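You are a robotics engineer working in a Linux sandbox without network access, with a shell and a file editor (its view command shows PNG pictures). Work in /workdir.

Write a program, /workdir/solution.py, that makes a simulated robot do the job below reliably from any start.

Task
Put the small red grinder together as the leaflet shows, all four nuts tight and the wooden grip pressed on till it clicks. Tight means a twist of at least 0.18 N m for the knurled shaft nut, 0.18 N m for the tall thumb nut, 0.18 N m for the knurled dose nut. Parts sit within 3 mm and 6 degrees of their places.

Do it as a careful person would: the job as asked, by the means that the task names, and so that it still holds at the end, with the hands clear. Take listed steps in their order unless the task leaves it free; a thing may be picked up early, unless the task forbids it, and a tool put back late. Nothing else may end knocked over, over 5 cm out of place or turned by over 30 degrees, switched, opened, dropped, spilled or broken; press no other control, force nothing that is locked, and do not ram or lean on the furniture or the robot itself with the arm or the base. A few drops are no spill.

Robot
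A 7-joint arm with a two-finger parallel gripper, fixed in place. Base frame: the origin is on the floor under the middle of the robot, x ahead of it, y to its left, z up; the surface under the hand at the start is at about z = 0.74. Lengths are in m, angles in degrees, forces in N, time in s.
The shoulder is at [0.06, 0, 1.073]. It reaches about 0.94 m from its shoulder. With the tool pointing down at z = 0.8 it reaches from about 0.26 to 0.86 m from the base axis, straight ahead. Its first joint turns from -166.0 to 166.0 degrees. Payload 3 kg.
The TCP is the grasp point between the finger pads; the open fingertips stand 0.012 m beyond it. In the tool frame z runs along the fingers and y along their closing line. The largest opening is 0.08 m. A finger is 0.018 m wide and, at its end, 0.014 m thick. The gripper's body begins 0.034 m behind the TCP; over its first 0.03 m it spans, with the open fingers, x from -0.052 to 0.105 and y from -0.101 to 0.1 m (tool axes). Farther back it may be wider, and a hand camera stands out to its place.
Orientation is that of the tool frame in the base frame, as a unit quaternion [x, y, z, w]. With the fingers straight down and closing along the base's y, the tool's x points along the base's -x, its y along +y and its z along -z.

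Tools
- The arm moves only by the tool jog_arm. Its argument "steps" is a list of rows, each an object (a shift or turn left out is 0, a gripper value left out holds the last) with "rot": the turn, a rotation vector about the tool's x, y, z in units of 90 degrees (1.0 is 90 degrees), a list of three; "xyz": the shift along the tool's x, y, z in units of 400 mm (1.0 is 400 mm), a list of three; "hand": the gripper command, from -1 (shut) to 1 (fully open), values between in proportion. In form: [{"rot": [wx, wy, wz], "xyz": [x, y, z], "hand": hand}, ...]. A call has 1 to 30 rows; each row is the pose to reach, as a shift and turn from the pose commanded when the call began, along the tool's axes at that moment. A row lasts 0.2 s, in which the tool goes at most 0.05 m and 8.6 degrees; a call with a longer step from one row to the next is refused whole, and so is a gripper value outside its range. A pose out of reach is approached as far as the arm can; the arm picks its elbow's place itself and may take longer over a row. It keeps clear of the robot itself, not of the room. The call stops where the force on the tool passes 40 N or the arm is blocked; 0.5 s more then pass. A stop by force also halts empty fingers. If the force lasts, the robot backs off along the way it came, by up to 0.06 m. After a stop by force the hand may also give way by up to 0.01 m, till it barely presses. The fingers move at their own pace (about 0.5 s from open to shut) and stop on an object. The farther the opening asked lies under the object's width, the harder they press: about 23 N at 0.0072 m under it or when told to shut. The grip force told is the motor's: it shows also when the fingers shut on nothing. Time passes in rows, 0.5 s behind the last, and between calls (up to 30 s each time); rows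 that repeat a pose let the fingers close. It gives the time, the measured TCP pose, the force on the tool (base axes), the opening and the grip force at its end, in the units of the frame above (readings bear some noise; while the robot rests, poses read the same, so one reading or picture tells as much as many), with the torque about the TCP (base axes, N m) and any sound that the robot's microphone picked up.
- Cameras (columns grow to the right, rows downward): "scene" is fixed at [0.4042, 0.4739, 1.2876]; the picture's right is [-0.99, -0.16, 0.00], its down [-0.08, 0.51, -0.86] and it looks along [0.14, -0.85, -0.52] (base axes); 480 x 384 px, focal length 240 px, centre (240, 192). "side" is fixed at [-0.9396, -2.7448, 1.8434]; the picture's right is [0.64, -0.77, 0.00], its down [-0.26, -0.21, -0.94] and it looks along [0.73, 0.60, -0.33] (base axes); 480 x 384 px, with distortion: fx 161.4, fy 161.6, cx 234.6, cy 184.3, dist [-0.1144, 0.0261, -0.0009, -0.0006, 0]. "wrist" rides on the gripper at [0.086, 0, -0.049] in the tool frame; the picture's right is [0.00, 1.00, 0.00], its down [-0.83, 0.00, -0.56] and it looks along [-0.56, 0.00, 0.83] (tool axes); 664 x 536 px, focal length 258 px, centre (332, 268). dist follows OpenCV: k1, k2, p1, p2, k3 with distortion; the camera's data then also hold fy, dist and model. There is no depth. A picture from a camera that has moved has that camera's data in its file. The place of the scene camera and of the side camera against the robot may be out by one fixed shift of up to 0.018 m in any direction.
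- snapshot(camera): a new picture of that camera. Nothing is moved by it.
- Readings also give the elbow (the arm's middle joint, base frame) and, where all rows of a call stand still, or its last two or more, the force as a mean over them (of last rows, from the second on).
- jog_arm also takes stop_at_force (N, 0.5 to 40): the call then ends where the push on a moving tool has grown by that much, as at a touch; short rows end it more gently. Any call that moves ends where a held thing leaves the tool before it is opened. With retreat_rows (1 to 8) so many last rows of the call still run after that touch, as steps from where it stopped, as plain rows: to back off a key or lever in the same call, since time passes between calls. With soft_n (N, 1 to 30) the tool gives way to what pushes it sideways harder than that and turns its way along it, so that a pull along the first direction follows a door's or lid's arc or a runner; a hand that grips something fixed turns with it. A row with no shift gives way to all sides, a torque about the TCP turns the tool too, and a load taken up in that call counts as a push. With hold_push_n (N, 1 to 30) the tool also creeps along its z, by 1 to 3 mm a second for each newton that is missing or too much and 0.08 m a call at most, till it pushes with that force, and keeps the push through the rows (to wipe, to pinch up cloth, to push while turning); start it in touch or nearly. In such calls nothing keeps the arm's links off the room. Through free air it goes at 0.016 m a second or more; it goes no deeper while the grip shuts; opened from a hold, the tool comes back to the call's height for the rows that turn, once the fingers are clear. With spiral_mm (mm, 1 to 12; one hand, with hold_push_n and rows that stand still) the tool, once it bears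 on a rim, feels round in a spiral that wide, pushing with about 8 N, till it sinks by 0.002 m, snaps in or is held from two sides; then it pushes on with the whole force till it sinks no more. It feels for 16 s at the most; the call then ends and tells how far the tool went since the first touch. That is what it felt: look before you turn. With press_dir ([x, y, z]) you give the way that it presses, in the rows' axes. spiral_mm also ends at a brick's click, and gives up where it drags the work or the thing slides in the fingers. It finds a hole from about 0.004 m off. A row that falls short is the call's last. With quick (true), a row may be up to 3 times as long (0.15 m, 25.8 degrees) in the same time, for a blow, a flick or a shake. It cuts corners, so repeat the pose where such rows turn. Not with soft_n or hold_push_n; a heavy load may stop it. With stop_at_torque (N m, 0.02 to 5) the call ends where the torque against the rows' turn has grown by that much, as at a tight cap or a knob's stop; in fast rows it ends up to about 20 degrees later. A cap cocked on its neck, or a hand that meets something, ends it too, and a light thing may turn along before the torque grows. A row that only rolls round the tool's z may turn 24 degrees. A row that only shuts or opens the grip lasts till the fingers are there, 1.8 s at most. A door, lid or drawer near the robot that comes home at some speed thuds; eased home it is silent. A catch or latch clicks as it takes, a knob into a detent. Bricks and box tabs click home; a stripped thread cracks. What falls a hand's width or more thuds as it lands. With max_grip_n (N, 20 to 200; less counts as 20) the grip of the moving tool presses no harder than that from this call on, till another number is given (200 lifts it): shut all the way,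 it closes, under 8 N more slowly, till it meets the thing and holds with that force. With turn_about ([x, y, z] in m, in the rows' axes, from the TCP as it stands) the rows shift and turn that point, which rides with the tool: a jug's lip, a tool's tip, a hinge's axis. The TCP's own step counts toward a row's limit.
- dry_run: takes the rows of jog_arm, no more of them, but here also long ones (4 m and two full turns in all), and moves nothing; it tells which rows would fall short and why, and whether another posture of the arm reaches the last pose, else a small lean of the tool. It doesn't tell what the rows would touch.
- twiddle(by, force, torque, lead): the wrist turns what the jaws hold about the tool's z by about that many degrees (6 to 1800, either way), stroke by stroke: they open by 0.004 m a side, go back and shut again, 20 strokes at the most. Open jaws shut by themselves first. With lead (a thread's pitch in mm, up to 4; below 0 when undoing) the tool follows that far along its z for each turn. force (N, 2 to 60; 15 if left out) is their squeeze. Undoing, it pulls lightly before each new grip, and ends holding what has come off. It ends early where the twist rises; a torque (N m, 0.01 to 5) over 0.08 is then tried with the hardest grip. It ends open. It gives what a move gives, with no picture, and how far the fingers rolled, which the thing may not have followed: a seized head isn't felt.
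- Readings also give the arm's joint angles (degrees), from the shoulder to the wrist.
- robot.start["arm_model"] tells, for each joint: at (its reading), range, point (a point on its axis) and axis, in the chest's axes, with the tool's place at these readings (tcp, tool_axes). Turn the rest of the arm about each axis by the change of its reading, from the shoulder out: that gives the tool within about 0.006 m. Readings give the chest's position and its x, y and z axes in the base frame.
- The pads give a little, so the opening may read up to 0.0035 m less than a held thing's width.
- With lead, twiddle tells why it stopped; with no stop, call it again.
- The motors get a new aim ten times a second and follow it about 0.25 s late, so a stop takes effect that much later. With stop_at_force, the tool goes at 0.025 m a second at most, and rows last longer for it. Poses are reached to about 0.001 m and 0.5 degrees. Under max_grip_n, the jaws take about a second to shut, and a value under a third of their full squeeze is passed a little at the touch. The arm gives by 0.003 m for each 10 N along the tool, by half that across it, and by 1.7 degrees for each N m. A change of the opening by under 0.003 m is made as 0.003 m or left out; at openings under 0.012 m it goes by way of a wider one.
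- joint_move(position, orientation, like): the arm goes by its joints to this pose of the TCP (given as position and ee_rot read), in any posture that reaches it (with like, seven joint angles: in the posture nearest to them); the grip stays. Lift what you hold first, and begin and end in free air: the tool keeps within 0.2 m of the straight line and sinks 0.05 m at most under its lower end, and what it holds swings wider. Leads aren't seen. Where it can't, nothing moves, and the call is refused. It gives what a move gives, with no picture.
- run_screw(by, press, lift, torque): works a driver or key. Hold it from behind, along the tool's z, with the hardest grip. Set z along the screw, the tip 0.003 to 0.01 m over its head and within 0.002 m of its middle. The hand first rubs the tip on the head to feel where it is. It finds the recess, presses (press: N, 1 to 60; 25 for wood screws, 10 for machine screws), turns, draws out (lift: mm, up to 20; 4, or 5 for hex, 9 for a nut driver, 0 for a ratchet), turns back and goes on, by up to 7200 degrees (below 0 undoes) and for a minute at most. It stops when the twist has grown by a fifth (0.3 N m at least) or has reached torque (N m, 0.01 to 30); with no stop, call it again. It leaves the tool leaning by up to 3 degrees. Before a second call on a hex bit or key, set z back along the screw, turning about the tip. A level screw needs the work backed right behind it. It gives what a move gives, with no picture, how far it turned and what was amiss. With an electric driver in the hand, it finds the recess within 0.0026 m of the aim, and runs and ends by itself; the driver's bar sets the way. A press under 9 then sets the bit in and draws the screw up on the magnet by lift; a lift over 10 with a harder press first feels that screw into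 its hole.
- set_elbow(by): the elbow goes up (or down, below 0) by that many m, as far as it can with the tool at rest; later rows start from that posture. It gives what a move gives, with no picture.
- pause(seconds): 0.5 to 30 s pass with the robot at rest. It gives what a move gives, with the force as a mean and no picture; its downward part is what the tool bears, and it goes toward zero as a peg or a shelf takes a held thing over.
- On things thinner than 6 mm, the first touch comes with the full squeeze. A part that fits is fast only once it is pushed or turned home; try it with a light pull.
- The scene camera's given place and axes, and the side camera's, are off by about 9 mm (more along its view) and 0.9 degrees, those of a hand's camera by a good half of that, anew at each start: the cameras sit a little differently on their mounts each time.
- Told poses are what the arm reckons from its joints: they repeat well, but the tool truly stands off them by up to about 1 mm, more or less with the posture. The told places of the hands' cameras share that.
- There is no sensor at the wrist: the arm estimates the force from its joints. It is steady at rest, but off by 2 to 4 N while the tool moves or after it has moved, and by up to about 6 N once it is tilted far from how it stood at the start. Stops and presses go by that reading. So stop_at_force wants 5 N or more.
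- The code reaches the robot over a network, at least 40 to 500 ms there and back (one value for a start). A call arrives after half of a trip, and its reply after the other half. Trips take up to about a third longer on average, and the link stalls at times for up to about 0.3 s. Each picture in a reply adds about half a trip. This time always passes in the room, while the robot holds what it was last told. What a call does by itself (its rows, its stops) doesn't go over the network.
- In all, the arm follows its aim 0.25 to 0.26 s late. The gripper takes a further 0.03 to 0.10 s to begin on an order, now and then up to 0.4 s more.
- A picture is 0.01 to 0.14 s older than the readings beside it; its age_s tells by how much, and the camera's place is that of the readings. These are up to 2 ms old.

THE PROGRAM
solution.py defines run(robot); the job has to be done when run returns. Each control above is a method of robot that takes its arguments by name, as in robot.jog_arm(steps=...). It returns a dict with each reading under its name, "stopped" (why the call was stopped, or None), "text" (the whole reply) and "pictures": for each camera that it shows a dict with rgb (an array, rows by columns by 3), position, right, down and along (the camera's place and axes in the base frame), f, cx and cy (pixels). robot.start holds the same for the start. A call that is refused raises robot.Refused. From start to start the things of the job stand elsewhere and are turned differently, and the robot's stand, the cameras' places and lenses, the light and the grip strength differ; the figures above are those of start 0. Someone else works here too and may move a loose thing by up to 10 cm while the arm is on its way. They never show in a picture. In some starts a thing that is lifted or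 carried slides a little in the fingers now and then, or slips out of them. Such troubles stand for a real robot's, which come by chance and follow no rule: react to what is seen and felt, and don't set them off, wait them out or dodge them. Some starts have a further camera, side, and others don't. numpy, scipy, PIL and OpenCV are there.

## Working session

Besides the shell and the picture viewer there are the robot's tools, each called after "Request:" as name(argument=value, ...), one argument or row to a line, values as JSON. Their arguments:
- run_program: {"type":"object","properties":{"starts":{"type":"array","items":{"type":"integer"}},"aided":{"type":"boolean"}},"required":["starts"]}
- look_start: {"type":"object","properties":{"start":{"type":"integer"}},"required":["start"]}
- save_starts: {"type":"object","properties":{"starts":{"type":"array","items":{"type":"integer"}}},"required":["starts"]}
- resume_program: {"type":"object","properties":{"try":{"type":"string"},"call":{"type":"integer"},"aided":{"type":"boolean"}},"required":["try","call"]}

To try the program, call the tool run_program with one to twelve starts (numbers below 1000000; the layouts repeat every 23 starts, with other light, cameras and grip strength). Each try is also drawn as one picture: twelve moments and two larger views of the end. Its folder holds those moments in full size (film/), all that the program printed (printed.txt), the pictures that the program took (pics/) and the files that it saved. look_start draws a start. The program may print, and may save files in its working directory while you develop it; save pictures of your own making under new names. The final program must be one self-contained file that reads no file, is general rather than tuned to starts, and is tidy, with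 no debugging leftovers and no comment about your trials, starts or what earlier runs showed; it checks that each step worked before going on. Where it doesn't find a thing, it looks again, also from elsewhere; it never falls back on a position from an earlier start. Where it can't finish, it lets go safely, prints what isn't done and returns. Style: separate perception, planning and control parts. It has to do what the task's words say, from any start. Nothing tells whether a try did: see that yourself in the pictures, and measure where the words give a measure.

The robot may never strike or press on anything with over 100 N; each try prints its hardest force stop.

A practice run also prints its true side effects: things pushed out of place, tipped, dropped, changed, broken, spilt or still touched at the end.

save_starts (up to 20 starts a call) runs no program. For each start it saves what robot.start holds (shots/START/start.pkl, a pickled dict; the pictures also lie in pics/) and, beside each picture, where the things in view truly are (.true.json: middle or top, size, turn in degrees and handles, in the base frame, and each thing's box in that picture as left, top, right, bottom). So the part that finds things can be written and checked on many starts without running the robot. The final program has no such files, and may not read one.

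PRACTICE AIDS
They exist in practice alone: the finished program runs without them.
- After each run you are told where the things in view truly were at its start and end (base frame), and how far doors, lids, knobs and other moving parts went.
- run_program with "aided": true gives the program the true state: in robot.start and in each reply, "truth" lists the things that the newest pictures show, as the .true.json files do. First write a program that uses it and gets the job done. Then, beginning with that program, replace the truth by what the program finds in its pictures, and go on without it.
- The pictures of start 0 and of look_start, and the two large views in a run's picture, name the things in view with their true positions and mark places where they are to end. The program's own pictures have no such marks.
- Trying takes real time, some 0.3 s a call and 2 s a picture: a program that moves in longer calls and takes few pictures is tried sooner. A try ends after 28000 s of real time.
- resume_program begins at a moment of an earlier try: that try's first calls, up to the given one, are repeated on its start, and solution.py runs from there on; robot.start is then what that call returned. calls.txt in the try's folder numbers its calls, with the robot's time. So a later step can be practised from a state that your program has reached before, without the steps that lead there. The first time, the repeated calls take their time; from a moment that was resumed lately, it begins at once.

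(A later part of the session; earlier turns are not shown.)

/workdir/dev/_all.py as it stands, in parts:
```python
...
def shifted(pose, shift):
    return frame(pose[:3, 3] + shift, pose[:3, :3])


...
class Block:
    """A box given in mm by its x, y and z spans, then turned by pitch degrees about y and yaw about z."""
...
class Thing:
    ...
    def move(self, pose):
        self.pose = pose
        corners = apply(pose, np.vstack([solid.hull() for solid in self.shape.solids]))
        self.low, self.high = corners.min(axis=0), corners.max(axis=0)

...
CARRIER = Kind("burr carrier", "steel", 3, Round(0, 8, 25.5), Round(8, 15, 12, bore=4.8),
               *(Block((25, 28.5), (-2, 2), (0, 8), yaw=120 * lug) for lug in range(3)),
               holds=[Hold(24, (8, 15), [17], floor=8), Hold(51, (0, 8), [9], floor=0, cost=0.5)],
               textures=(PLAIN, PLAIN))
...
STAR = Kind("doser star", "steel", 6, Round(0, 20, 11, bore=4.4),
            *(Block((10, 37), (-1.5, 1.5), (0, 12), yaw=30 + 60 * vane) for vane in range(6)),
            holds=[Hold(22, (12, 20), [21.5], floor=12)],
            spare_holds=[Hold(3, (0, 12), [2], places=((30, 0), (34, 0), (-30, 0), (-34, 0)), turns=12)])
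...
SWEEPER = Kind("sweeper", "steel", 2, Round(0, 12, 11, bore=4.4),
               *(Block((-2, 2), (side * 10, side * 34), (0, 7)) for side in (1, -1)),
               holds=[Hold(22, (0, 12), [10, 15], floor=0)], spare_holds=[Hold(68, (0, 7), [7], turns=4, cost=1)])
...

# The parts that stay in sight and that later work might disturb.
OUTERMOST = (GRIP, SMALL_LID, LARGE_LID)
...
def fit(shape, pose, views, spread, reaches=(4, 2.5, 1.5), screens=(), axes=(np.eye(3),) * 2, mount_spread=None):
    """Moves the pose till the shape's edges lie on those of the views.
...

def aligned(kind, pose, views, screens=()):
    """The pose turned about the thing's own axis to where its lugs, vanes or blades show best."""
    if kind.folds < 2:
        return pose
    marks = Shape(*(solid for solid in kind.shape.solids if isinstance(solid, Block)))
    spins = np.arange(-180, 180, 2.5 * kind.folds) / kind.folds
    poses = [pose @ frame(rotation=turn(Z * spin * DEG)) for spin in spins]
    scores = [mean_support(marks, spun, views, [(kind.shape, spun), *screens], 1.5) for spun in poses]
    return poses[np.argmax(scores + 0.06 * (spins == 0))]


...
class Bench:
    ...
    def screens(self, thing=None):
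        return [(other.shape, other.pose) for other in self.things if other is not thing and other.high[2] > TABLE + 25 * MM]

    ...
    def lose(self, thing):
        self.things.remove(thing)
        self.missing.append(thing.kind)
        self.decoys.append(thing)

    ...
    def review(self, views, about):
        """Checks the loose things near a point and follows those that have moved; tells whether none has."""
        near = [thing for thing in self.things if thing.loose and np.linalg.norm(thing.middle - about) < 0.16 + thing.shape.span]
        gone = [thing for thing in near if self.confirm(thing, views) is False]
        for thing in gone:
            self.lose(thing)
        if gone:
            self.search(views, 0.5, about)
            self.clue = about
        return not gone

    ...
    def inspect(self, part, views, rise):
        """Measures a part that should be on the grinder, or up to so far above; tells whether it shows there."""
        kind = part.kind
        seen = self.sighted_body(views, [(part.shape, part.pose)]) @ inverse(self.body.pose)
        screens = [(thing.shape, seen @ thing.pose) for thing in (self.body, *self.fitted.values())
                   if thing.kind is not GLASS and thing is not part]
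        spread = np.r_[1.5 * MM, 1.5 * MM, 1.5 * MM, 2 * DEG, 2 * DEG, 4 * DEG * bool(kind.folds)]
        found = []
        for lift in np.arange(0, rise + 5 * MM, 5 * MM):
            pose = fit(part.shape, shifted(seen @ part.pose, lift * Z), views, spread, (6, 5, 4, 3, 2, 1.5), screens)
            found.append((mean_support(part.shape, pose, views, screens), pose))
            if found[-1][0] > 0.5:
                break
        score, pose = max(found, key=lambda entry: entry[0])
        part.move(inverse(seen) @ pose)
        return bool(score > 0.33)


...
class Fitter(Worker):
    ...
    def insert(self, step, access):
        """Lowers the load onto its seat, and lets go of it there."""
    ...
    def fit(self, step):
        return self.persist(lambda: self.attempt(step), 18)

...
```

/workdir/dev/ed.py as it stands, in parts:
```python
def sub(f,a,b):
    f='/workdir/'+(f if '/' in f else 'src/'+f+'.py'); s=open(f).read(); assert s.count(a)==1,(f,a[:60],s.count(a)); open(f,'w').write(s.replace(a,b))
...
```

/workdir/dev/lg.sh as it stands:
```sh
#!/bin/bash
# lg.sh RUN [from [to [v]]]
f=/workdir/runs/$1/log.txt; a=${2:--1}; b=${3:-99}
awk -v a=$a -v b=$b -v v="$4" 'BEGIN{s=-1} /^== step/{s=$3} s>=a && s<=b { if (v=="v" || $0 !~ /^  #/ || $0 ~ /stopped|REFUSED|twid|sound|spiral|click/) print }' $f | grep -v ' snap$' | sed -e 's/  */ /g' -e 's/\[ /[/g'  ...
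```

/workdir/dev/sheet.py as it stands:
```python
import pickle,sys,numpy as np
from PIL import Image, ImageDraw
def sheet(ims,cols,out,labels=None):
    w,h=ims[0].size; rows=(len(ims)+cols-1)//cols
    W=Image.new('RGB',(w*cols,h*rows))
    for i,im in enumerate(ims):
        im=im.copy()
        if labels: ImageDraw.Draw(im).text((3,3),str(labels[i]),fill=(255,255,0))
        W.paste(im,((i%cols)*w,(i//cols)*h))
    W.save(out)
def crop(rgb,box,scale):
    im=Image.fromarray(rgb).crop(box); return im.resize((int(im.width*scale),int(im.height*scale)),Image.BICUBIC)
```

```bash
cd /workdir && sed -n 330,605p src/f_plan.py; cat dev/t_spin.py; cat dev/ed.py
```

```text
def pair(picks, places, limit=np.inf):
    """The cheapest way to take a thing from one of the picks to one of the places without letting go."""
    costs, best = picks[0].grasps.costs, None
    for pick, place in itertools.product(picks, places) if picks[0].lifts else ():
        bounds = costs + pick.costs.min(axis=1) + place.costs.min(axis=1)
        order = np.argsort(bounds)
        for rows in np.array_split(order, 1 + pick.costs.size // 150):
            rows = rows[bounds[rows] < limit]
            if not len(rows):
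                break
            rows = [row for row, first in zip(rows, pick.best(rows))
                    if first and costs[row] + first.cost + place.costs[row].min() < limit]
            for row, first, last in zip(rows, pick.best(rows), place.best(rows)):
                if last and costs[row] + first.cost + last.cost < limit:
                    best = Transfer(costs[row] + first.cost + last.cost, first, last)
                    limit = best.cost
    return best


def raised(tool, height):
    """The tool's pose lifted, if need be, till the fingertips are at that height."""
    return shifted(tool, max(0.0, height - apply(tool, finger_points(30 * MM))[:, 2].min()) * Z)


def gaze(target, distance, azimuth, lean):
    """A camera that looks at the target, leaning from straight down toward the azimuth."""
    rotation = turn(Z * azimuth) @ turn(-Y * lean) @ np.array([Y, X, -Z])
    return frame(target - distance * rotation[:, 2], rotation)


class Planner:
    """Chooses grasps, places to look from and ways between them."""

    def __init__(self, chain):
        self.chain = chain
        self.shunned = []

    def seats(self, others, step, body, grasps):
        """The sites at which a step's part may be let go: on its seat or, where that is too tight, just above."""
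        return [Site(self.chain, others, Thing(step.kind, shifted(step.landing(body), drop * Z)), grasps,
                     tuple(body[:3, :3] @ corner for corner in way), drop / (2.5 * MM))
                for drop in step.drops for way in step.ways]

    def spare_spot(self, others, thing):
        """The spot on the table that is farthest from other things and still in easy reach."""
        relief, body = Room(others.things + [thing]).whole, next(other for other in others.things if other.kind is BODY)
        spots = apply(body.pose, np.mgrid[-140:200:4, -500:501:4, 0:1].reshape(3, -1).T * MM)
        free, lofty = (cv2.distanceTransform(np.uint8(relief.layers[0] < top), cv2.DIST_L2, 5).ravel()[relief.cells(spots.T)]
                       * relief.cell for top in (0, TABLE + 40 * MM))
        reach = np.linalg.norm((spots - self.chain.shoulder)[:, :2], axis=1)
        merits = (np.minimum(free, thing.shape.span + max(0.06, 2 * thing.shape.high[2])) + 0.4 * np.minimum(lofty, 0.15)
                  - 30 * (reach - 0.55) ** 4 - 0.02 * np.linalg.norm(spots - thing.middle, axis=1))
        return spots[merits.argmax()]

    def spare_places(self, others, thing, grasps):
        """Sites on a spare spot, with the thing turned every way in which it can rest."""
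        spot = self.spare_spot(others, thing)
        rests = [(0, 0.0), (90, 0.0), (102, 0.5), (115, 1.5)] if thing.kind.rolls else [(0, 0.0)]
        return [Site(self.chain, others, Thing(thing.kind, frame(spot, turn(Z * yaw * DEG)) @ thing.kind.resting(rest)),
                     grasps, (), cost)
                for rest, cost in rests for yaw in (range(0, 360, 45) if rest or thing.kind.folds else [0])]

    def tipped_places(self, others, thing, grasps):
        """Sites on or just over a spare spot for a thing that is held one way; the more upright it ends, the cheaper."""
        spot, sites = self.spare_spot(others, thing), []
        for (rotation, cost), drop, yaw in itertools.product(
                releases(thing.kind, grasps.poses[0, 0]), (0, 5 * MM, 10 * MM, 16 * MM), range(0, 360, 45)):
            pose = frame(spot + drop * Z, turn(Z * yaw * DEG)) @ thing.kind.grounded(rotation)
            sites.append(Site(self.chain, others, Thing(thing.kind, pose), grasps, (), 3 + drop / (4 * MM) + cost))
        return sites

    def picks(self, others, thing, grasps):
        """The sites at which the thing can be picked up. Grasps like those that have failed there cost more."""
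        sites = [Site(self.chain, others, version, grasps) for version in thing.versions()]
        for site, tool in itertools.product(sites, self.shunned):
            if np.linalg.norm(tool[:3, 3] - thing.middle) < thing.shape.span + 10 * MM:
                site.costs += 3 * np.exp(-((site.tools - tool)[..., :3, :3] ** 2).sum(axis=(2, 3)) / 0.4)
        return sites

    def placing(self, sites):
        """The best access at any of the sites, for a thing that is already held."""
        best = None
        for site in sorted(sites, key=lambda site: site.costs.min()):
            if site.costs.min() < (best.cost if best else np.inf):
                best = min(filter(None, [best, *site.best([0])]), key=lambda access: access.cost, default=None)
        return best

    def transfer(self, room, thing, step, body):
        """The next move that brings the thing to the step's seat, and whether it ends there.

        If it cannot go there at once, it is put down elsewhere to be gripped anew, or a neighbour is put aside.
        """
        others, grasps = room.without(thing), fitting_grasps(thing.kind)
        picks, seats = self.picks(others, thing, grasps), self.seats(others, step, body, grasps)
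        direct = pair(picks, seats)
        if direct and direct.cost < 11:
            return direct, True
        move = self.freeing(room, thing, grasps) or self.detour(others, picks, seats, direct.cost + 3 if direct else np.inf)
        if not move and not (direct and direct.cost < 16) and tilt(thing.pose) > 10 * DEG:
            move = self.righting(others, thing)
        if not move and not direct:
            move = self.clearing(room, thing)
        return (move, False) if move else (direct, True)

    def detour(self, others, picks, seats, limit):
        """The best move to a spare place from which the thing can go on to its seat."""
        best, thing, grasps = None, picks[0].thing, picks[0].grasps
        for place in self.spare_places(others, thing, grasps):
            first = pair(picks, [place], limit)
            if first:
                settled = Thing(thing.kind, thing.kind.settled(place.thing.pose))
                second = pair(self.picks(others, settled, grasps), seats, min(limit - first.cost, 11))
                if second:
                    best, limit = first, 0.85 * (first.cost + second.cost)
        return best

    def righting(self, others, thing):
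        """A move that turns a fallen thing as far toward upright as the hand can, and lets it tip the rest of the way."""
        grasps, picks, best = turning_grasps(thing.kind), [], None
        for site in self.picks(others, thing, grasps):
            rows = np.flatnonzero(np.isfinite(site.costs.min(axis=1)))
            picks += [(grasps.costs[row] + pick.cost, pick) for row, pick in zip(rows, site.best(rows)) if pick]
        picks.sort(key=lambda entry: entry[0] + min(cost for _, cost in releases(thing.kind, entry[1].grasp)))
        for cost, pick in picks[:12]:
            place = self.placing(self.tipped_places(others, thing, Grasps(thing.kind, [(pick.grasp, pick.width, 0.0)])))
            if place and tilt(place.thing.pose) < max(tilt(thing.pose) - 30 * DEG, 10 * DEG):
                best = min(filter(None, [best, Transfer(cost + place.cost, pick, place)]), key=lambda move: move.cost)
        return best

    def clearing(self, room, thing):
        """A move that takes a thing from a tight corner into the open as it lies, by any pinch that will hold."""
        others, best = room.without(thing), None
        spot, choices = self.spare_spot(others, thing), [turning_grasps(thing.kind)]
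        choices += [slanting_grasps(thing.kind)] if thing.lying and thing.shape.span < 40 * MM else []
        rests = [frame(spot, turn(Z * yaw * DEG)) @ thing.kind.grounded(thing.pose[:3, :3]) for yaw in range(0, 360, 45)]
        for grasps in choices:
            places = [Site(self.chain, others, Thing(thing.kind, rest), grasps, ()) for rest in rests]
            best = pair(self.picks(others, thing, grasps), places, best.cost if best else np.inf) or best
        return best or next(filter(None, (self.freeing(room, thing, grasps) for grasps in choices)), None)

    def aside(self, room, thing, grasps, limit=np.inf):
        others = room.without(thing)
        return pair(self.picks(others, thing, grasps), self.spare_places(others, thing, grasps), limit)

    def freeing(self, room, thing, grasps):
        """A move that takes away a loose neighbour that is in the way."""
        points, effort = thing.points(), self.effort(room.things, thing, grasps)
        gaps = {other: other.shape.distance(apply(inverse(other.pose), points)).min() - (other.high[2] - TABLE)
                for other in room.things if other.loose and other is not thing}
        near = [other for other in sorted(gaps, key=gaps.get) if gaps[other] < 0.06]
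        for gone in [[other] for other in near] + [near] * (len(near) > 1):
            if self.effort([other for other in room.things if other not in gone], thing, grasps) < effort - 2:
                for other in gone:
                    move = self.aside(room, other, fitting_grasps(other.kind), 12)
                    if move:
                        return move
        return None

    def effort(self, things, thing, grasps=None, limit=12):
        """The least cost of getting at the thing among the others, up to a limit."""
        sites = self.picks(Room(things).without(thing), thing, grasps or fitting_grasps(thing.kind))
        there_and_back = pair(sites, sites, 2 * limit)
        return there_and_back.pick.cost if there_and_back else limit

    def walled_in(self, room, thing, earlier, body):
        """Whether the parts of the earlier steps, once fitted, will be in the arm's way to the thing."""
        fixed = [other for other in room.things if not other.loose]
        later = self.effort(fixed + [Thing(step.kind, body @ step.seat) for step in earlier], thing)
        return later > 4 and later > self.effort(fixed, thing) + 1.5

    def vantage(self, room, joints, mount, points, distance, earlier=(), leans=(34, 22, 46, 10, 58)):
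        """A tool pose and posture from which the camera sees the points, from another side than the earlier views."""
        target = points.mean(axis=0)
        choices = list(itertools.product((1, 1.2, 1.45, 1.8), range(len(leans)), np.arange(0, 360, 20) * DEG))
        cameras = np.array([gaze(target, scale * distance, azimuth, leans[rank] * DEG) for scale, rank, azimuth in choices])
        tools = cameras @ inverse(mount.true)
        postures, slack = self.chain.solve(tools)
        moving = placed(tools, np.vstack([HAND_POINTS, finger_points(0.08)]))
        costs = (np.array([3 * (scale - 1) + 0.25 * rank for scale, rank, _ in choices])
                 + self.chain.strain(postures, slack) + 0.2 * np.abs(postures - joints).max(axis=1)
                 + 3 * room.crowding(self.chain.links(postures)))
        costs[~room.whole.clears(moving, 24) | (moving[2].min(axis=1) < max(room.floor, TABLE + 0.1) + 20 * MM)] = np.inf
        for view in earlier:
            angle = np.arccos(np.clip(cameras[:, :3, 2] @ unit(target - view.camera[:3, 3]), -1, 1))
            costs += 4 * np.maximum(0, 1 - angle / (55 * DEG))
        screens = [(thing.shape, thing.pose) for thing in room.things if thing.high[2] > points[:, 2].min() + 20 * MM]
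        best, limit = None, np.inf
        for index in np.argsort(costs):
            if costs[index] >= limit:
                break
            cost = costs[index] + 6 * screened(points, cameras[index, :3, 3], screens).mean()
            if cost < limit:
                best, limit = (tools[index], postures[index]), cost - 0.2
        return best

    def stance(self, room, strokes, opening):
        """Of some strokes (lists of tool poses), the one with the most room and ease, with its first posture."""
        tools = np.vstack(strokes)
        postures, slack = self.chain.solve(tools)
        near = room.about(tools[0, :3, 3])
        costs = (self.chain.strain(postures, slack) + room.crowding(self.chain.links(postures))
                 + near.crowding(placed(tools, HAND_POINTS), HAND_MARGINS)
                 + near.crowding(placed(tools, finger_points(opening)), FINGER_MARGINS)).reshape(len(strokes), -1).sum(axis=1)
        if costs.min() == np.inf:
            return None
        return strokes[costs.argmin()], postures[costs.argmin() * len(strokes[0])]

    def swing(self, room, first, last, moving, margin, lowest):
        """The tool's poses as the joints go from one posture to another; None if things or a least height are in the way."""
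        postures = np.linspace(first, last, 2 + int(np.abs(last - first).max() / (1.5 * DEG)))
        arc = self.chain.forward(postures)[0]
        points = placed(arc, moving)
        free = points[2].min() > lowest and room.whole.clears(points, margin).all()
        return arc if free and room.crowding(self.chain.links(postures)).max() < 1.5 + 30 / margin ** 2 else None

    def climb(self, room, tool, joints, height, moving):
        """The poses by which the tool gets up to a height, and the posture there.

        It rises straight as far as that is easy for the arm, and then at a slant toward easier reach.
        """
        rise = max(0.0, height - tool[2, 3])
        straight = np.array([shifted(tool, share * rise * Z) for share in np.linspace(0, 1, 2 + int(rise / 0.025))])
        postures, slack = self.chain.solve(straight, joints)
        easy = (slack > np.clip(slack[0] - DEG, 0, 6 * DEG)) & (postures[:, 3] < 158 * DEG)
        top = np.argmin(np.r_[easy[1:], False])
        if top == len(straight) - 1:
            return straight[top:], postures[top]
        outward = (tool[:3, 3] - self.chain.shoulder) * [1, 1, 0]
        easier = heading(outward) + np.pi * (np.linalg.norm(outward) > 0.5)
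        further, ends = self.chain.solve(np.array([
            shifted(straight[-1], shift * level(easier + side * DEG))
            for shift in (0.03, 0.06, 0.1, 0.16, 0.24) for side in (0, 30, -30, 60, -60)]), postures[top])
        for posture in further[self.chain.ease(further, ends) > 6 * DEG]:
            arc = self.swing(room, postures[top], posture, moving, 4, room.floor)
            if arc is not None:
                return np.vstack([straight[top:top + 1], arc[1:]]), posture
        top = np.argmin(np.r_[(slack[1:] >= 0) & (postures[1:, 3] < 173 * DEG), False])
        return straight[top:top + 1], postures[top]

    def skim(self, room, postures, moving, ends):
        """The tool's poses for the postures, lowered as far as things, the arm and the heights of the two ends allow."""
        arc = self.chain.forward(postures)[0]
        most = np.maximum(0, room.headroom(placed(arc, moving)))
        most[[0, -1]] = np.minimum(most[[0, -1]], arc[[0, -1], 2, 3] - ends)
        drops, easy = np.zeros(len(arc)), np.ones(len(arc), bool)
        for share in (0.25, 0.5, 0.75, 1):
            joints, slack = self.chain.solve(np.array([shifted(pose, -share * drop * Z) for pose, drop in zip(arc, most)]), postures)
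            easy &= self.chain.strain(joints, slack) + room.crowding(self.chain.links(joints)) < 4
            easy &= (self.chain.ease(joints, slack) > 5 * DEG) & (joints[:, 5] > 10 * DEG)
            drops[easy] = share * most[easy]
        along = np.cumsum([0] + [max(shift, 0.2 * swing) for shift, swing in map(apart, arc, arc[1:])])
        drops = (drops + 1.2 * np.maximum(0, np.abs(along - along[:, None]) - 15 * MM)).min(axis=1)
        return np.array([shifted(pose, -max(0.0, drop) * Z) for pose, drop in zip(arc, drops)])

    def route(self, room, start, joints, goal, goal_joints, carried, low):
        """Legs of tool poses from start to goal: up, across as the joints swing, and down.

        carried are the points of the fingers and of what they hold, in the tool's frame. On the way across they
        stay above all that is loose, since it may have been moved. A low way spares what slips a deep fall.
        """
        moving = np.vstack([HAND_POINTS, carried])
        lowest = max(room.floor, TABLE + 0.1) + 15 * MM
        for height in np.arange(min(start[2, 3], goal[2, 3]), TABLE + 0.6, 0.02):
            if all(placed(tool[None], moving)[2].min() + max(0.0, height - tool[2, 3]) > lowest for tool in (start, goal)):
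                rising, first = self.climb(room, start, joints, height, moving)
                sinking, last = self.climb(room, goal, goal_joints, height, moving)
                arc = self.swing(room, first, last, moving, 16, lowest)
                if arc is not None:
                    if low:
                        ends = [tool[2, 3] if len(way) == 1 else way[-1][2, 3] for tool, way in ((start, rising), (goal, sinking))]
                        arc = self.skim(room, np.linspace(first, last, len(arc)), moving, ends)
                    way = np.vstack([rising[:-1], arc, sinking[:-1][::-1]])
                    return [way[:1], way[1:], goal[None]]
        return None
from lib import *
N={'burr carrier':(CARRIER,0,'burr carrier',-90),'doser star':(STAR,8,'doser star',-90),'sweeper':(SWEEPER,10,'doser sweeper',-90)}
for name,(kind,step,tn,off) in N.items():
  out=[];T=0
  for run in sorted(r[5:] for r in glob.glob('runs/022_*')+glob.glob('runs/018_*') if '117' not in r):
    R=Run(run); L=open(f'runs/{run}/log.txt').read().split('\n')
    if step not in R.states: continue
    i0=[i for i,l in enumerate(L) if l.startswith(f'== step {step} ')][0]
    sn=[int(l.split('#')[1].split()[0]) for l in L[i0:] if l.endswith('snap')][:2]
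    b=R.bench(step); th=b.loose(kind)[0]; vs=[R.view(n) for n in sn]; t=[t for t in vs[1].truth if t['name']==tn]
    if not t or not b.confirm(th,vs): continue
    f=360/kind.folds; err=lambda p:round((heading(p[:3,0])/DEG-t[0]['yaw']-off+f/2)%f-f/2)
    t0=time.time(); p=aligned(kind,th.pose,vs,b.screens(th)); T=time.time()-t0; out.append(f'{err(th.pose)}>{err(p)}')
  print(name,f'{T:.1f}s',*out,flush=True)
def sub(f,a,b):
    f='/workdir/'+(f if '/' in f else 'src/'+f+'.py'); s=open(f).read(); assert s.count(a)==1,(f,a[:60],s.count(a)); open(f,'w').write(s.replace(a,b))
def cut(f,a,z,b):
    """replace from a up to (not including) z; z=None: to the end"""
    f='/workdir/'+(f if '/' in f else 'src/'+f+'.py'); s=open(f).read(); assert s.count(a)==1,(f,a[:60],s.count(a)); i=s.index(a); j=len(s) if z is None else s.index(z,i+1); open(f,'w').write(s[:i]+b+s[j:])
```

```bash
cd /workdir && python3 - <<'E'
import sys; sys.path.insert(0,'dev')
from ed import *
sub('b_kit','Block((25, 28.5), (-2, 2), (0, 8), yaw=120 * lug)','Block((25, 28.5), (-2, 2), (7, 8), yaw=120 * lug)')
E
cat dev/lib.py | head -70; python3 dev/t_spin.py
```

```text
import sys,glob,pickle,time,json,os
sys.path[:0]=['dev']
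_src=''.join(open(f).read() for f in sorted(glob.glob('src/*.py')))
if open('dev/_all.py').read()!=_src: open(f'/tmp/_all{os.getpid()}','w').write(_src); os.system(f'cp /tmp/_all{os.getpid()} dev/_t{os.getpid()}; mv dev/_t{os.getpid()} dev/_all.py')
from _all import *
from sheet import *
np.set_printoptions(precision=3,suppress=True,linewidth=160)
def tool_of(r): return frame(r['position'],Rotation.from_quat(r['ee_rot']).as_matrix())
def draw(view,items,scale=2,box=None):
    box=box or (0,0,664,536); im=np.array(crop(view.rgb,box,scale))
    for sh,T,*lab in items:
        _,px,_=visible_outline(view,sh,T)
        for u,v in (px-box[:2]+.5)*scale-.5: cv2.circle(im,(int(round(u)),int(round(v))),1 if scale>1.9 else 0,(0,255,0),-1)
        if lab and len(px): cv2.putText(im,str(lab[0]),tuple(((px.min(0)-box[:2])*scale).astype(int)),0,0.45,(255,255,0),1)
    return Image.fromarray(im)
def load(k,run='007'):
    d=pickle.load(open(f'runs/{run}_start{k}/shots.pkl','rb')); m=Mount(); vs=[]
    for p in d['shots']:
        v=View(p,tool_of(p['read']),p['read']['opening'],m); v.tag=p['tag']; v.truth=p.get('truth'); v.read=p['read']; vs.append(v)
    m.error=d['error']; return d,vs
class Run:
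    def __init__(s,run):
        s.run=run; s.t=pickle.load(open(f'runs/{run}/trace.pkl','rb')); s.states=s.t['states']
        st=s.states[min(k for k in s.states if k!='end')] if len(s.states)>1 else s.states['end']
        s.mount=Mount(); s.mount.samples,s.mount.told,s.mount.error=st['mount']; s.body=st['things'][0][1]
        R=s.t['replies']; s.snaps=[i for i,r in enumerate(R) if r[1]=='snapshot']; s.files=sorted(glob.glob(f'runs/{run}/pics/*_wrist.png'),key=lambda f:int(os.path.basename(f).split('_')[0]))[-len(s.snaps):]
        s.numbers=[R[i][0] for i in s.snaps]
    def view(s,n):
        k=s.numbers.index(n); R=s.t['replies']; i=s.snaps[k]; p=dict(R[i][3]['pictures']['wrist']); p['rgb']=np.array(Image.open(s.files[k]).convert('RGB'))
        rd=R[i-1][3]; v=View(p,tool_of(rd),rd['opening'],s.mount); v.truth=R[i][3].get('truth'); v.read=rd; return v
    def bench(s,step):
        S=s.states[step]; K={k.name:k for k in globals().values() if isinstance(k,Kind)}
        b=Bench(S['things'][0][1]); b.things+=[Thing(K[n],p,l) for n,p,l in S['things'][1:]]; b.fitted={s:b.things[i] for s,i in zip(STEPS,S['fitted'])}; b.missing=[K[n] for n in S['missing']]
        return b
    def chain(s): return Chain(s.t['first'])
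def around(v,p,half=45):
    u=v.project(np.array([p]))[0].astype(int); return (u[0]-half,u[1]-half,u[0]+half,u[1]+half)
burr carrier 0.1s 59>1 1>1 -54>1 -1>-1 0>0 -54>-1 0>0 -27>1 -51>-1 0>0 -1>-1 0>0 0>0 -54>1 1>1 60>0 0>0 0>0 59>-1 36>1 -1>-1 -57>0 -1>-1
doser star 0.2s 0>0 1>1 0>0 0>0 -1>-1 0>0 -1>-1 -1>-1 0>0 0>0 -1>-1 1>1 -1>-1 0>0 0>0 0>0 0>0 0>0 0>0 -1>-1 0>0 0>0 0>0
sweeper 0.2s 0>0 1>1 1>1 0>0 0>0 0>0 -1>-1 0>0 0>0 0>0 0>0 0>0 0>0 0>0 0>0 0>0 0>0 0>0 0>0 0>0 0>0
```

```bash
cd /workdir && W=170 dev/lg.sh 022_start124 8 8 | head -60; W=170 dev/lg.sh 022_start121 | head -40
```

```text
== step 8 doser star (call 409)
 plan 0s doser star direct 7.9 [c3.3 lean15 w22 o35 t0 at[-164.4 39.9 10.5] q[17 44 3 98 10 49 32]] -> [c3.5 lean15 w22 o35 t0 at[112. 0. 114.] q[44 0 0 154 -33 28 -67]]
 posture [17 41 2 99 10 52 32] planned [17 44 3 98 10 49 32] crowding [6.9 2.]
 confirm doser star True s0.70 n3 d[-0.3 0.1 0.6] r[-0. -0.2 0.] TRUTH off[0.1 1.1 -0.8] tilt0 yaw-100
 grip doser star s0.69 n845 o20.3 d[0. 0.3 0.3] r[0.1 -0. -0.4] TRUTH off[0.1 1.6 -0.5] tilt0 yaw-100
 track s0.81 TRUTH off[-0.4 0.2 -0.9] tilt0 yaw-300
 inspect doser star s0.37 d[0.4 -0. -1.5] r[-1.8 -1.5 9.1] TRUTH off[-0.2 1.5 1.5] tilt0 yaw-287
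 inspect doser star s0.33 d[0.2 0.2 -0.3] r[0.2 -0.1 7.1] TRUTH off[-0.3 1.6 0.3] tilt0 yaw-287
 SETBACK the doser star does not sit right
 search 0.5 0s found [] missing ['doser star']
 suspects doser star 13s ['[116 419 32]t40', '[111 -23 143]t120']
 posture [16 -1 -45 146 2 47 -171] planned [-29 -1 0 146 3 47 -172] crowding [0. 0.]
 posture [3 -1 -51 150 25 49 -148] planned [-48 0 0 150 25 49 -148] crowding [0. 0.]
 match s0.29 (array([128.3, -6.9, 135.9]), 't119', 'TRUTH off[-16.4 8.7 -25.9] tilt0 yaw-287')
 search 0.5 0s found [] missing ['doser star']
 suspects doser star 15s ['[92 7 73]t41', '[93 -33 141]t73']
 match s0.36 (array([112.3, 25.3, 58.6]), 't43', 'TRUTH off[-0.3 -23.5 51.4] tilt0 yaw-287')
 match s0.20 (array([111.1, -47.5, 120.8]), 't32', 'TRUTH off[0.9 49.3 -10.8] tilt0 yaw-287')
 search 0.5 0s found [] missing ['doser star']
 suspects doser star 16s ['[-85 56 36]t88', '[122 -47 101]t50', '[141 26 118]t113']
 search 0.3 0s found [] missing ['doser star']
 search 0.5 0s found [] missing ['doser star']
 suspects doser star 15s ['[101 23 78]t44', '[-91 0 32]t105', '[126 -42 128]t78']
 match s0.21 (array([-83.1, -30.5, 36.]), 't69', '')
 search 0.5 0s found [] missing ['doser star']
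 suspects doser star 17s ['[-85 37 42]t87', '[108 -50 120]t71']
 search 0.3 0s found [] missing ['doser star']
 SETBACK the doser star is not to be seen
 search 0.5 0s found [] missing ['doser star']
 suspects doser star 15s ['[-92 29 35]t104', '[166 15 99]t77']
 match s0.20 (array([-75.6, 29.4, 33.7]), 't94', '')
 match s0.17 (array([163. , -16.4, 97.6]), 't166', 'TRUTH off[-51. 18.2 12.4] tilt0 yaw-287')
 search 0.5 0s found [] missing ['doser star']
 suspects doser star 17s ['[-79 40 33]t60', '[106 169 33]t107']
 match s0.16 (array([-90.4, 37.9, 43.9]), 't56', '')
 search 0.3 0s found [] missing ['doser star']
 SETBACK the doser star is not to be seen
 search 0.5 0s found [] missing ['doser star']
 suspects doser star 15s ['[83 26 64]t138', '[-81 20 37]t61', '[159 -5 120]t29']
 match s0.23 (array([-102.6, 27.8, 30.9]), 't115', '')
 match s0.17 (array([157.4, -11.8, 95.8]), 't153', 'TRUTH off[-45.4 13.6 14.2] tilt0 yaw-287')
 search 0.5 0s found [] missing ['doser star']
 suspects doser star 17s ['[-79 40 35]t60', '[109 160 44]t66', '[87 49 147]t10']
 match s0.22 (array([-83.7, 39.1, 32.]), 't59', '')
 match s0.24 (array([70.1, 28.4, 134.9]), 't131', 'TRUTH off[41.8 -26.6 -24.9] tilt0 yaw-287')
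 search 0.3 0s found [] missing ['doser star']
 SETBACK the doser star is not to be seen
not done doser star
hardest []
 calib s0.71 n6 body [724.7 20.5 740.] 179.86586108325864 mount [-1.5 -3.4 -4.8] [0.3 -0.2 0.]
 search 0.5 19s found ['grounds tray[193 165 8]', 'large lid[-143 34 14]', 'hopper[-86 -142 50]', 'doser glass[-40 317 39]', 'small lid[159 328 16]', 'burr housing[-52 -4
 search 0.3 2s found ['burr ring[207 -454 5]', 'thumb nut[-79 17 10]'] missing []
 search 0.3 0s found [] missing []
== step 0 burr carrier (call 51)
 plan 0s burr carrier direct 2.3 [c0.3 lean0 w24 o37 t0 at[243.7 -39.8 8.] q[8 22 0 149 0 9 25]] -> [c1.1 lean0 w24 o37 t0 at[1.5 0. 152.5] q[2 31 0 100 0 49 32]]
 confirm burr carrier True s0.76 n3 d[-0.1 0. 0.1] r[0. 0.1 -0.1] TRUTH off[-1.3 1.4 -1.1] tilt0 yaw-227
 grip burr carrier s0.50 n422 o22.9 d[0.1 0.1 0.1] r[0. 0.1 0.1] TRUTH off[-1.3 1.3 -0.1] tilt0 yaw-227
 track s0.82 TRUTH off[-0.8 2. -0.4] tilt0 yaw-239
 inspect burr carrier s0.58 d[0.2 -0.2 0.4] r[0. -0. 0.3] TRUTH off[-0.5 1.8 -0.9] tilt0 yaw-239
== step 1 burr ring (call 82)
 plan 1s burr ring direct 2.1 [c0.0 lean0 w50 o63 t0 at[207.5 -453.2 5.] q[46 46 0 99 0 35 -44]] -> [c0.8 lean0 w50 o63 t0 at[0. 0. 157.5] q[2 31 0 100 0 49 -38]]
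 confirm burr ring True s0.56 n3 d[0.1 -0.6 0.6] r[-0.3 0.1 -0.] TRUTH off[-0.8 0.4 -1.2] tilt0 yaw-296
 grip burr ring s0.34 n342 o49.1 d[-0. -0. -0.1] r[-0.1 -0.1 -0.] TRUTH off[-0.6 0.3 -0.3] tilt0 yaw-296
 track s0.65 TRUTH off[-0.2 0.6 -0.7] tilt1 yaw-342
 inspect burr ring s0.68 d[-0.4 -0.4 -0.1] r[-0.1 -0.2 0.] TRUTH off[0.2 0.9 -0.4] tilt0 yaw-342
== step 2 shaft nut (call 115)
 plan 0s shaft nut direct 0.0 [c0.0 lean0 w30 o43 t0 at[36.9 -244.5 7.1] q[23 50 0 93 0 37 13]] -> [c0.0 lean0 w30 o43 t0 at[0. 0. 176.] q[2 29 0 100 0 51 -48]]
 confirm shaft nut True s1.14 n3 d[0.1 -0.1 -0.2] r[0.1 -0.1 0.] TRUTH off[-0.5 0.4 -0.3] tilt0 yaw-153
 grip shaft nut s0.71 n281 o27.9 d[0. 0.1 -0.1] r[0.1 -0.1 0.] TRUTH off[0.5 0.4 -0.4] tilt0 yaw-153
 track s0.88 TRUTH off[0.5 0.8 0.3] tilt1 yaw-113
 inspect shaft nut s0.71 d[0. 0.1 0.4] r[0.7 0.2 0.] TRUTH off[-0.3 0.5 -0.4] tilt0 yaw-106
 #151 twid[1800, 20, 0.3, np.float64(1.25)] t321 [-0.1 0. 182.4] l0 F[1.5 -1. 1.6] o43.8 g0 q[20 31 -21 99 14 52 119] fingers rolled: 1070.0 strokes: 7
 #152 twid[1800, 20, 0.3, np.float64(1.25)] t382 [-0.1 -0.3 179.3] l1 F[1.7 -0.9 -0.5] o43.6 g0 q[22 32 -23 100 16 51 119] fingers rolled: 900.0 strokes: 6
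 #153 twid[1800, 20, 0.3, np.float64(1.25)] t406 [0.1 -0.2 179.4] l0 F[2. 1.3 -2.9] o42.9 g0 q[14 30 -14 100 10 51 75] fingers rolled: 149.0 strokes: 3 stopped: the twist
 inspect shaft nut s0.57 d[0.1 -0. -0.] r[-0.2 -0.6 -0.] TRUTH off[-0.2 0.5 0.] tilt0 yaw-99
== step 3 spring (call 160)
 plan 2s spring direct 1.6 [c0.0 lean0 w14 o27 t0 at[151.5 -344. 11.3] q[35 41 0 107 0 32 -45]] -> [c0.8 lean0 w14 o27 t0 at[0. 54. 156.] q[-3 31 0 100 0 50 -53]]
 confirm spring True s0.81 n3 d[0. -0.1 0.1] r[0. -0.1 0.] TRUTH off[-0.2 0.9 -0.1] tilt0 yaw-286
 grip spring s0.52 n354 o12.5 d[-0.1 0.4 -0.2] r[0. 0. 0.] TRUTH off[-0.8 0.1 -0.2] tilt0 yaw-287
 track s0.67 TRUTH off[0.2 0.8 -0.2] tilt0 yaw-320
 inspect spring s0.59 d[-0.8 0.3 -0.8] r[0.8 0.7 0.] TRUTH off[0.3 0.4 0.8] tilt0 yaw-320
== step 4 spring (call 195)
 plan 4s spring direct 9.0 [c4.8 lean20 w14 o23 t0 at[15. -161.6 12.3] q[29 45 -13 109 -17 13 57]] -> [c1.4 lean20 w14 o27 t0 at[0. -54. 156.] q[14 26 -6 111 -24 32 69]]
 confirm spring True s0.79 n3 d[-0.8 0.2 -0.2] r[-0.2 -0.1 -0.] TRUTH off[-0.1 1. -0.7] tilt0 yaw-415
 grip spring s0.45 n308 o12.3 d[-0.3 -0.1 -0.4] r[-0. 0. 0.] TRUTH off[-0.1 0.5 -1.3] tilt0 yaw-415
 #216 [10] t529 [7.2 -60.4 237.3] l20 F[1.3 -0.5 1.2] o0.0 g25 q[44 24 -38 110 -1 37 52] heard: thud stopped in row 10: the held thing left the tool; the commanded pose i
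 SETBACK the spring has slipped
 inspect spring s0.16 d[1.1 -2.7 8.7] r[-0.6 -2.8 -0.1] 
 inspect spring s0.13 d[0.6 -2.5 -0.7] r[-1.5 -0.3 -0.] 
```

```bash
cd /workdir && python3 - <<'E'
import sys; sys.path.insert(0,'dev')
from ed import *
sub('b_kit','''# The parts that stay in sight and''','''# The parts with lugs, vanes or blades that turn freely on their shafts.
SPINNERS = (CARRIER, STAR, SWEEPER)
# The parts that stay in sight and''')
sub('d_find','''def aligned(kind, pose, views, screens=()):''','''def best_spin(kind, pose, views, screens=()):''')
sub('d_find','''    if kind.folds < 2:
        return pose
    marks''','''    if kind not in SPINNERS:
        return pose
    marks''')
sub('d_know','''            pose = fit(part.shape, shifted(seen @ part.pose, lift * Z), views, spread, (6, 5, 4, 3, 2, 1.5), screens)
''','''            pose = fit(part.shape, shifted(seen @ part.pose, lift * Z), views, spread, (6, 5, 4, 3, 2, 1.5), screens)
            if kind in SPINNERS:
                pose = fit(part.shape, best_spin(kind, pose, views, screens), views, spread, (3, 2, 1.5), screens)
''')
sub('d_know','''        for thing in gone:
            self.lose(thing)
''','''        for thing in near:
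            if thing in gone:
                self.lose(thing)
            else:
                thing.move(best_spin(thing.kind, thing.pose, views, self.screens(thing)))
''')
E
sed -i 's/aligned(kind/best_spin(kind/' dev/t_spin.py
cat dev/spy.py | head -120
```

```text
# ---- development harness (never part of the final file) ----
import pickle,time,traceback,sys as _sys
np.set_printoptions(precision=1,suppress=True,linewidth=200)
LOG=[]; LOADS=[]; REPLIES=[]; STATES={}; F=None
def log(*a):
    LOG.append(' '.join(map(str,a)))
def B(p): return apply(inverse(F.bench.body.pose),p)*1000 if F.bench else np.array(p)*1000
def lean_of(T): return np.degrees(np.arccos(np.clip(abs(T[2,2]),0,1)))
_SKIP=('time','position','ee_rot','force','ft_torque','opening','grasp_force','joint angles','elbow','chest position','chest axes',"joints allow a turn about the tool's z of",'mean force','stops so far','truth')
class Spy:
    def __init__(s,r,n=0): s.r=r; s.start=r.start; s.Refused=r.Refused; s.n=n; s.truth=None
    def __getattr__(s,name):
        def f(**kw):
            s.n+=1
            try: rep=getattr(s.r,name)(**kw)
            except s.r.Refused as e: log(f'  #{s.n} {name} REFUSED {e}'); REPLIES.append((s.n,name,kw,str(e))); raise
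            keep={k:v for k,v in rep.items() if k!='pictures'}
            keep['pictures']={c:{k:v for k,v in p.items() if k!='rgb'} for c,p in (rep.get('pictures') or {}).items()}
            REPLIES.append((s.n,name,kw,keep))
            if name=='snapshot':
                s.truth=rep.get('truth'); log(f'  #{s.n} snap')
            elif name!='pause':
                T=frame(rep['position'],Rotation.from_quat(rep['ee_rot']).as_matrix())
                extra=[x[:150] for x in rep['text'].split('\n') if x.split(':')[0] not in _SKIP]
                args={k:(len(v) if k=='steps' else round(v,2) if isinstance(v,float) else v) for k,v in kw.items() if k not in ('press_dir','position','orientation','like')}
                hand=kw.get('steps',[{}])[0].get('hand')
                log(f"  #{s.n} {name[:4]}{list(args.values())}{'' if hand is None else ' h%.0f'%((hand+1)*40)} t{rep['time']:.0f} {B(T[:3,3])} l{lean_of(T):.0f} F{np.array(rep['force'])} o{rep['opening']*1000:.1f} g{rep['grasp_force']:.0f} q{np.round(rep['joint angles']).astype(int)}",*extra)
            return rep
        return f
def _wrap(owner,name,before=None,after=None):
    orig=owner[name] if isinstance(owner,dict) else getattr(owner,name)
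    def f(*a,**k):
        note=before(*a,**k) if before else None
        t=time.process_time(); r=orig(*a,**k)
        if after: after(r,note,time.process_time()-t,*a,**k)
        return r
    if isinstance(owner,dict): owner[name]=f
    else: setattr(owner,name,f)
def _diff(a,b,R=np.eye(3)): return f"d{R.T@(b[:3,3]-a[:3,3])*1000} r{R.T@turn_vector(b@inverse(a))/DEG}"
def _acc(a):
    T=a.thing.pose@a.grasp; return f"c{a.cost:.1f} lean{lean_of(T):.0f} w{a.width*1000:.0f} o{a.opening*1000:.0f}{'B' if a.open_way else ''}{'S' if a.held_way else ''} t{tilt(a.thing.pose)/DEG:.0f} at{B(a.thing.middle)} q{np.degrees(a.joints).round().astype(int)}"
def _truth(kind,p):
    names={'spring':'coil spring','shaft nut':'knurled shaft nut','thumb nut':'tall thumb nut','sweeper':'doser sweeper','dose nut':'knurled dose nut','wooden grip':'wooden lever grip','small lid':'small doser lid','hopper':'amber hopper','large lid':'large hopper lid'}
    c=[t for t in F.arm.robot.truth or [] if t['name']==names.get(kind.name,kind.name)]
    if not c: return ''
    t=min(c,key=lambda t:np.linalg.norm(t['centre']-p))
    if np.linalg.norm(t['centre']-p)>0.06: return ''
    return f"TRUTH off{B(t['centre'])-B(p)} tilt{t.get('tilt')} yaw{t['yaw']-90-heading(F.bench.body.pose[:3,0])/DEG:.0f}"
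_lk=[0]
_wrap(globals(),'likeness',None,lambda r,n,t,*a,**k:_lk.__setitem__(0,r))
_ms=[0]
_wrap(globals(),'mean_support',None,lambda r,n,t,*a,**k:_ms.append(r))
def _mid(L,v): return apply(v.tool@L.pose,L.shape.middle[2]*Z)
_wrap(Load,'__init__',None,lambda r,n,t,L,kind,pose,v:log(f" grip {kind.name} s{mean_support(L.shape,L.pose,[v.from_tool()]):.2f} n{len(L.imprint.edges[0])} o{v.opening*1000:.1f}",_diff(pose,L.pose),_truth(kind,_mid(L,v))) or LOADS.append((F.arm.robot.n,kind.name,pose,L.pose)))
_wrap(Load,'track',lambda L,v:L.pose,lambda r,n,t,L,v:log(f" track s{r:.2f}",'SLID '+_diff(n,L.pose) if n is not L.pose else '',_truth(L.kind,_mid(L,v))))
def _trav(r,n,t,f,goal,joints):
    q=f.arm.joints; c=f.room.crowding(f.arm.chain.links(np.array([q,joints])))
    if c[0]>c[1]+1 or abs(q-joints).max()>45*DEG: log(' posture',np.degrees(q).round().astype(int),'planned',np.degrees(joints).round().astype(int),'crowding',c)
_wrap(Worker,'travel',None,_trav)
_wrap(Bench,'calibrate',None,lambda r,n,t,b,v:log(f" calib s{r:.2f} n{len(v)} body",b.body.pose[:3,3]*1000,heading(b.body.pose[:3,0])/DEG,'mount',v[0].mount.error[:3,3]*1000,turn_vector(v[0].mount.error)/DEG))
_wrap(Bench,'search',lambda b,*a:list(b.things),lambda r,n,t,b,v,least,about=None:log(f" search {least} {t:.0f}s found",[f"{x.kind.name}{B(x.middle).round().astype(int)}" for x in b.things if x not in n],'missing',[k.name for k in b.missing]))
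_wrap(Bench,'confirm',lambda b,th,v:th.pose,lambda r,n,t,b,th,v:log(f" confirm {th.kind.name} {r} s{_lk[0]:.2f} n{len(v)}",_diff(n,th.pose),_truth(th.kind,apply(th.pose,th.shape.middle[2]*Z))) if r is not None and (len(v)>2 or not r or _lk[0]<.45 or apart(n,th.pose)[0]>3*MM) else None)
_wrap(Bench,'sighted_body',None,lambda r,n,t,b,*a:log(" body",_diff(b.body.pose,r,r[:3,:3])) if apart(b.body.pose,r)[0]>1.2*MM else None)
_wrap(Bench,'inspect',lambda b,p,*a:(p.pose,len(_ms)),lambda r,n,t,b,p,v,rise:log(f" inspect {p.kind.name} s{max(_ms[n[1]:]):.2f}",_diff(n[0],p.pose,b.body.pose[:3,:3]),_truth(p.kind,apply(p.pose,p.shape.middle[2]*Z))))
_wrap(Planner,'transfer',None,lambda r,n,t,*a:log(f" plan {t:.0f}s",r[0] and f"{r[0].pick.thing.kind.name} {'direct' if r[1] else 'ASIDE'} {r[0].cost:.1f} [{_acc(r[0].pick)}] -> [{_acc(r[0].place)}]"))
_wrap(Rummage,'suspects',None,lambda r,n,t,R:log(f" suspects {R.kind.name} {t:.0f}s",[f"{B(x.middle).round().astype(int)}t{tilt(x.pose)/DEG:.0f}" for x in r]))
_wrap(Rummage,'match',None,lambda r,n,t,R,p:log(f" match s{r[0]:.2f}",r[1] is not None and (B(apply(r[1],R.kind.shape.middle)),f"t{tilt(r[1])/DEG:.0f}",_truth(R.kind,apply(r[1],R.kind.shape.middle)))) if len(R.views)<=3 and r[0]>0.15 else None)
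def _pack(t): return t.kind.name,t.pose,t.loose
def _state():
    b=F.bench; return dict(n=F.arm.robot.n,things=[_pack(t) for t in b.things],fitted=[b.things.index(t) for t in b.fitted.values()],missing=[k.name for k in b.missing],aim=F.arm.aim,mount=(F.arm.mount.samples[-9:],F.arm.mount.told,F.arm.mount.error),first=FIRST)
def _step(f,step):
    i=STEPS.index(step); STATES[i]=_state(); log(f"== step {i} {step.kind.name} (call {F.arm.robot.n}) {__import__('resource').getrusage(0).ru_maxrss//1024}MB"); _save()
    if i>=globals().get('STOP',99): raise SystemExit
_wrap(Fitter,'fit',_step)
_wrap(Fitter,'still_sits',lambda f,s:log('== step 19 recheck',s.kind.name))
_init=Setback.__init__
_sb=[0]
def _setback(s,*a):
    log(' SETBACK',*a); _save(); _init(s,*a); _sb[0]+=1
    if _sb[0]>globals().get('MAXSB',12) or F.arm.robot.n>2200: log('ABORT'); raise SystemExit
Setback.__init__=_setback
def _save():
    open('log.txt','w').write('\n'.join(LOG)+'\n'); pickle.dump(dict(replies=REPLIES,states=STATES,first=FIRST,loads=LOADS),open('trace.pkl','wb'))
def _restore(F,S):
    K={k.name:k for k in globals().values() if isinstance(k,Kind)}
    b=F.bench=Bench(S['things'][0][1]); b.surveyed=True; b.things+=[Thing(K[n],p,l) for n,p,l in S['things'][1:]]; b.fitted={s:b.things[i] for s,i in zip(STEPS,S['fitted'])}; b.missing=[K[n] for n in S['missing']]
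    F.arm.aim=S['aim']; F.arm.mount.samples,F.arm.mount.told,F.arm.mount.error=S['mount']
def run(robot):
    global F,FIRST
    S=globals().get('RESUME'); spy=Spy(robot,S['n'] if S else 0)
    FIRST=S['first'] if S else {k:v for k,v in robot.start.items() if k!='pictures'}
    try:
        if S:
            spy.start=dict(FIRST,pictures=robot.start.get('pictures') or {'wrist':dict(f=258,cx=332,cy=268,rgb=np.zeros((536,664,3)),right=X,down=Y,along=Z,position=Z)}); F=Fitter(spy); _restore(F,S); spy.pause(seconds=0.5); F.arm.reading=REPLIES[-1][3]
            if 'experiment' in globals(): experiment(F)
            else:
                F.explore=lambda:True; F.fetch_early=lambda:True; fit0=F.fit; F.fit=lambda step:fit0(step) if STEPS.index(step)>=S['step'] else True
                [print('not done',s.kind.name) for s in F.assemble()[:1]]
        else:
            F=Fitter(spy); [print('not done',s.kind.name) for s in F.assemble()[:1]]
    except SystemExit: pass
    except Exception: log(traceback.format_exc()); print('CRASH',traceback.format_exc()[-200:])
    try: STATES['end']=_state()
    except Exception: pass
    log('hardest',[r[3].get('stops so far') for r in REPLIES if isinstance(r[3],dict) and 'stops so far' in r[3]][-1:]); _save()

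_print=print
def print(*a):
    if a and isinstance(a[0],Exception) and not isinstance(a[0],Setback): _print('ERROR',a[0]); log('ERROR',traceback.format_exc())
    if a and str(a[0]).startswith(('CRASH','not done')): _print(*a); log(*a)
```

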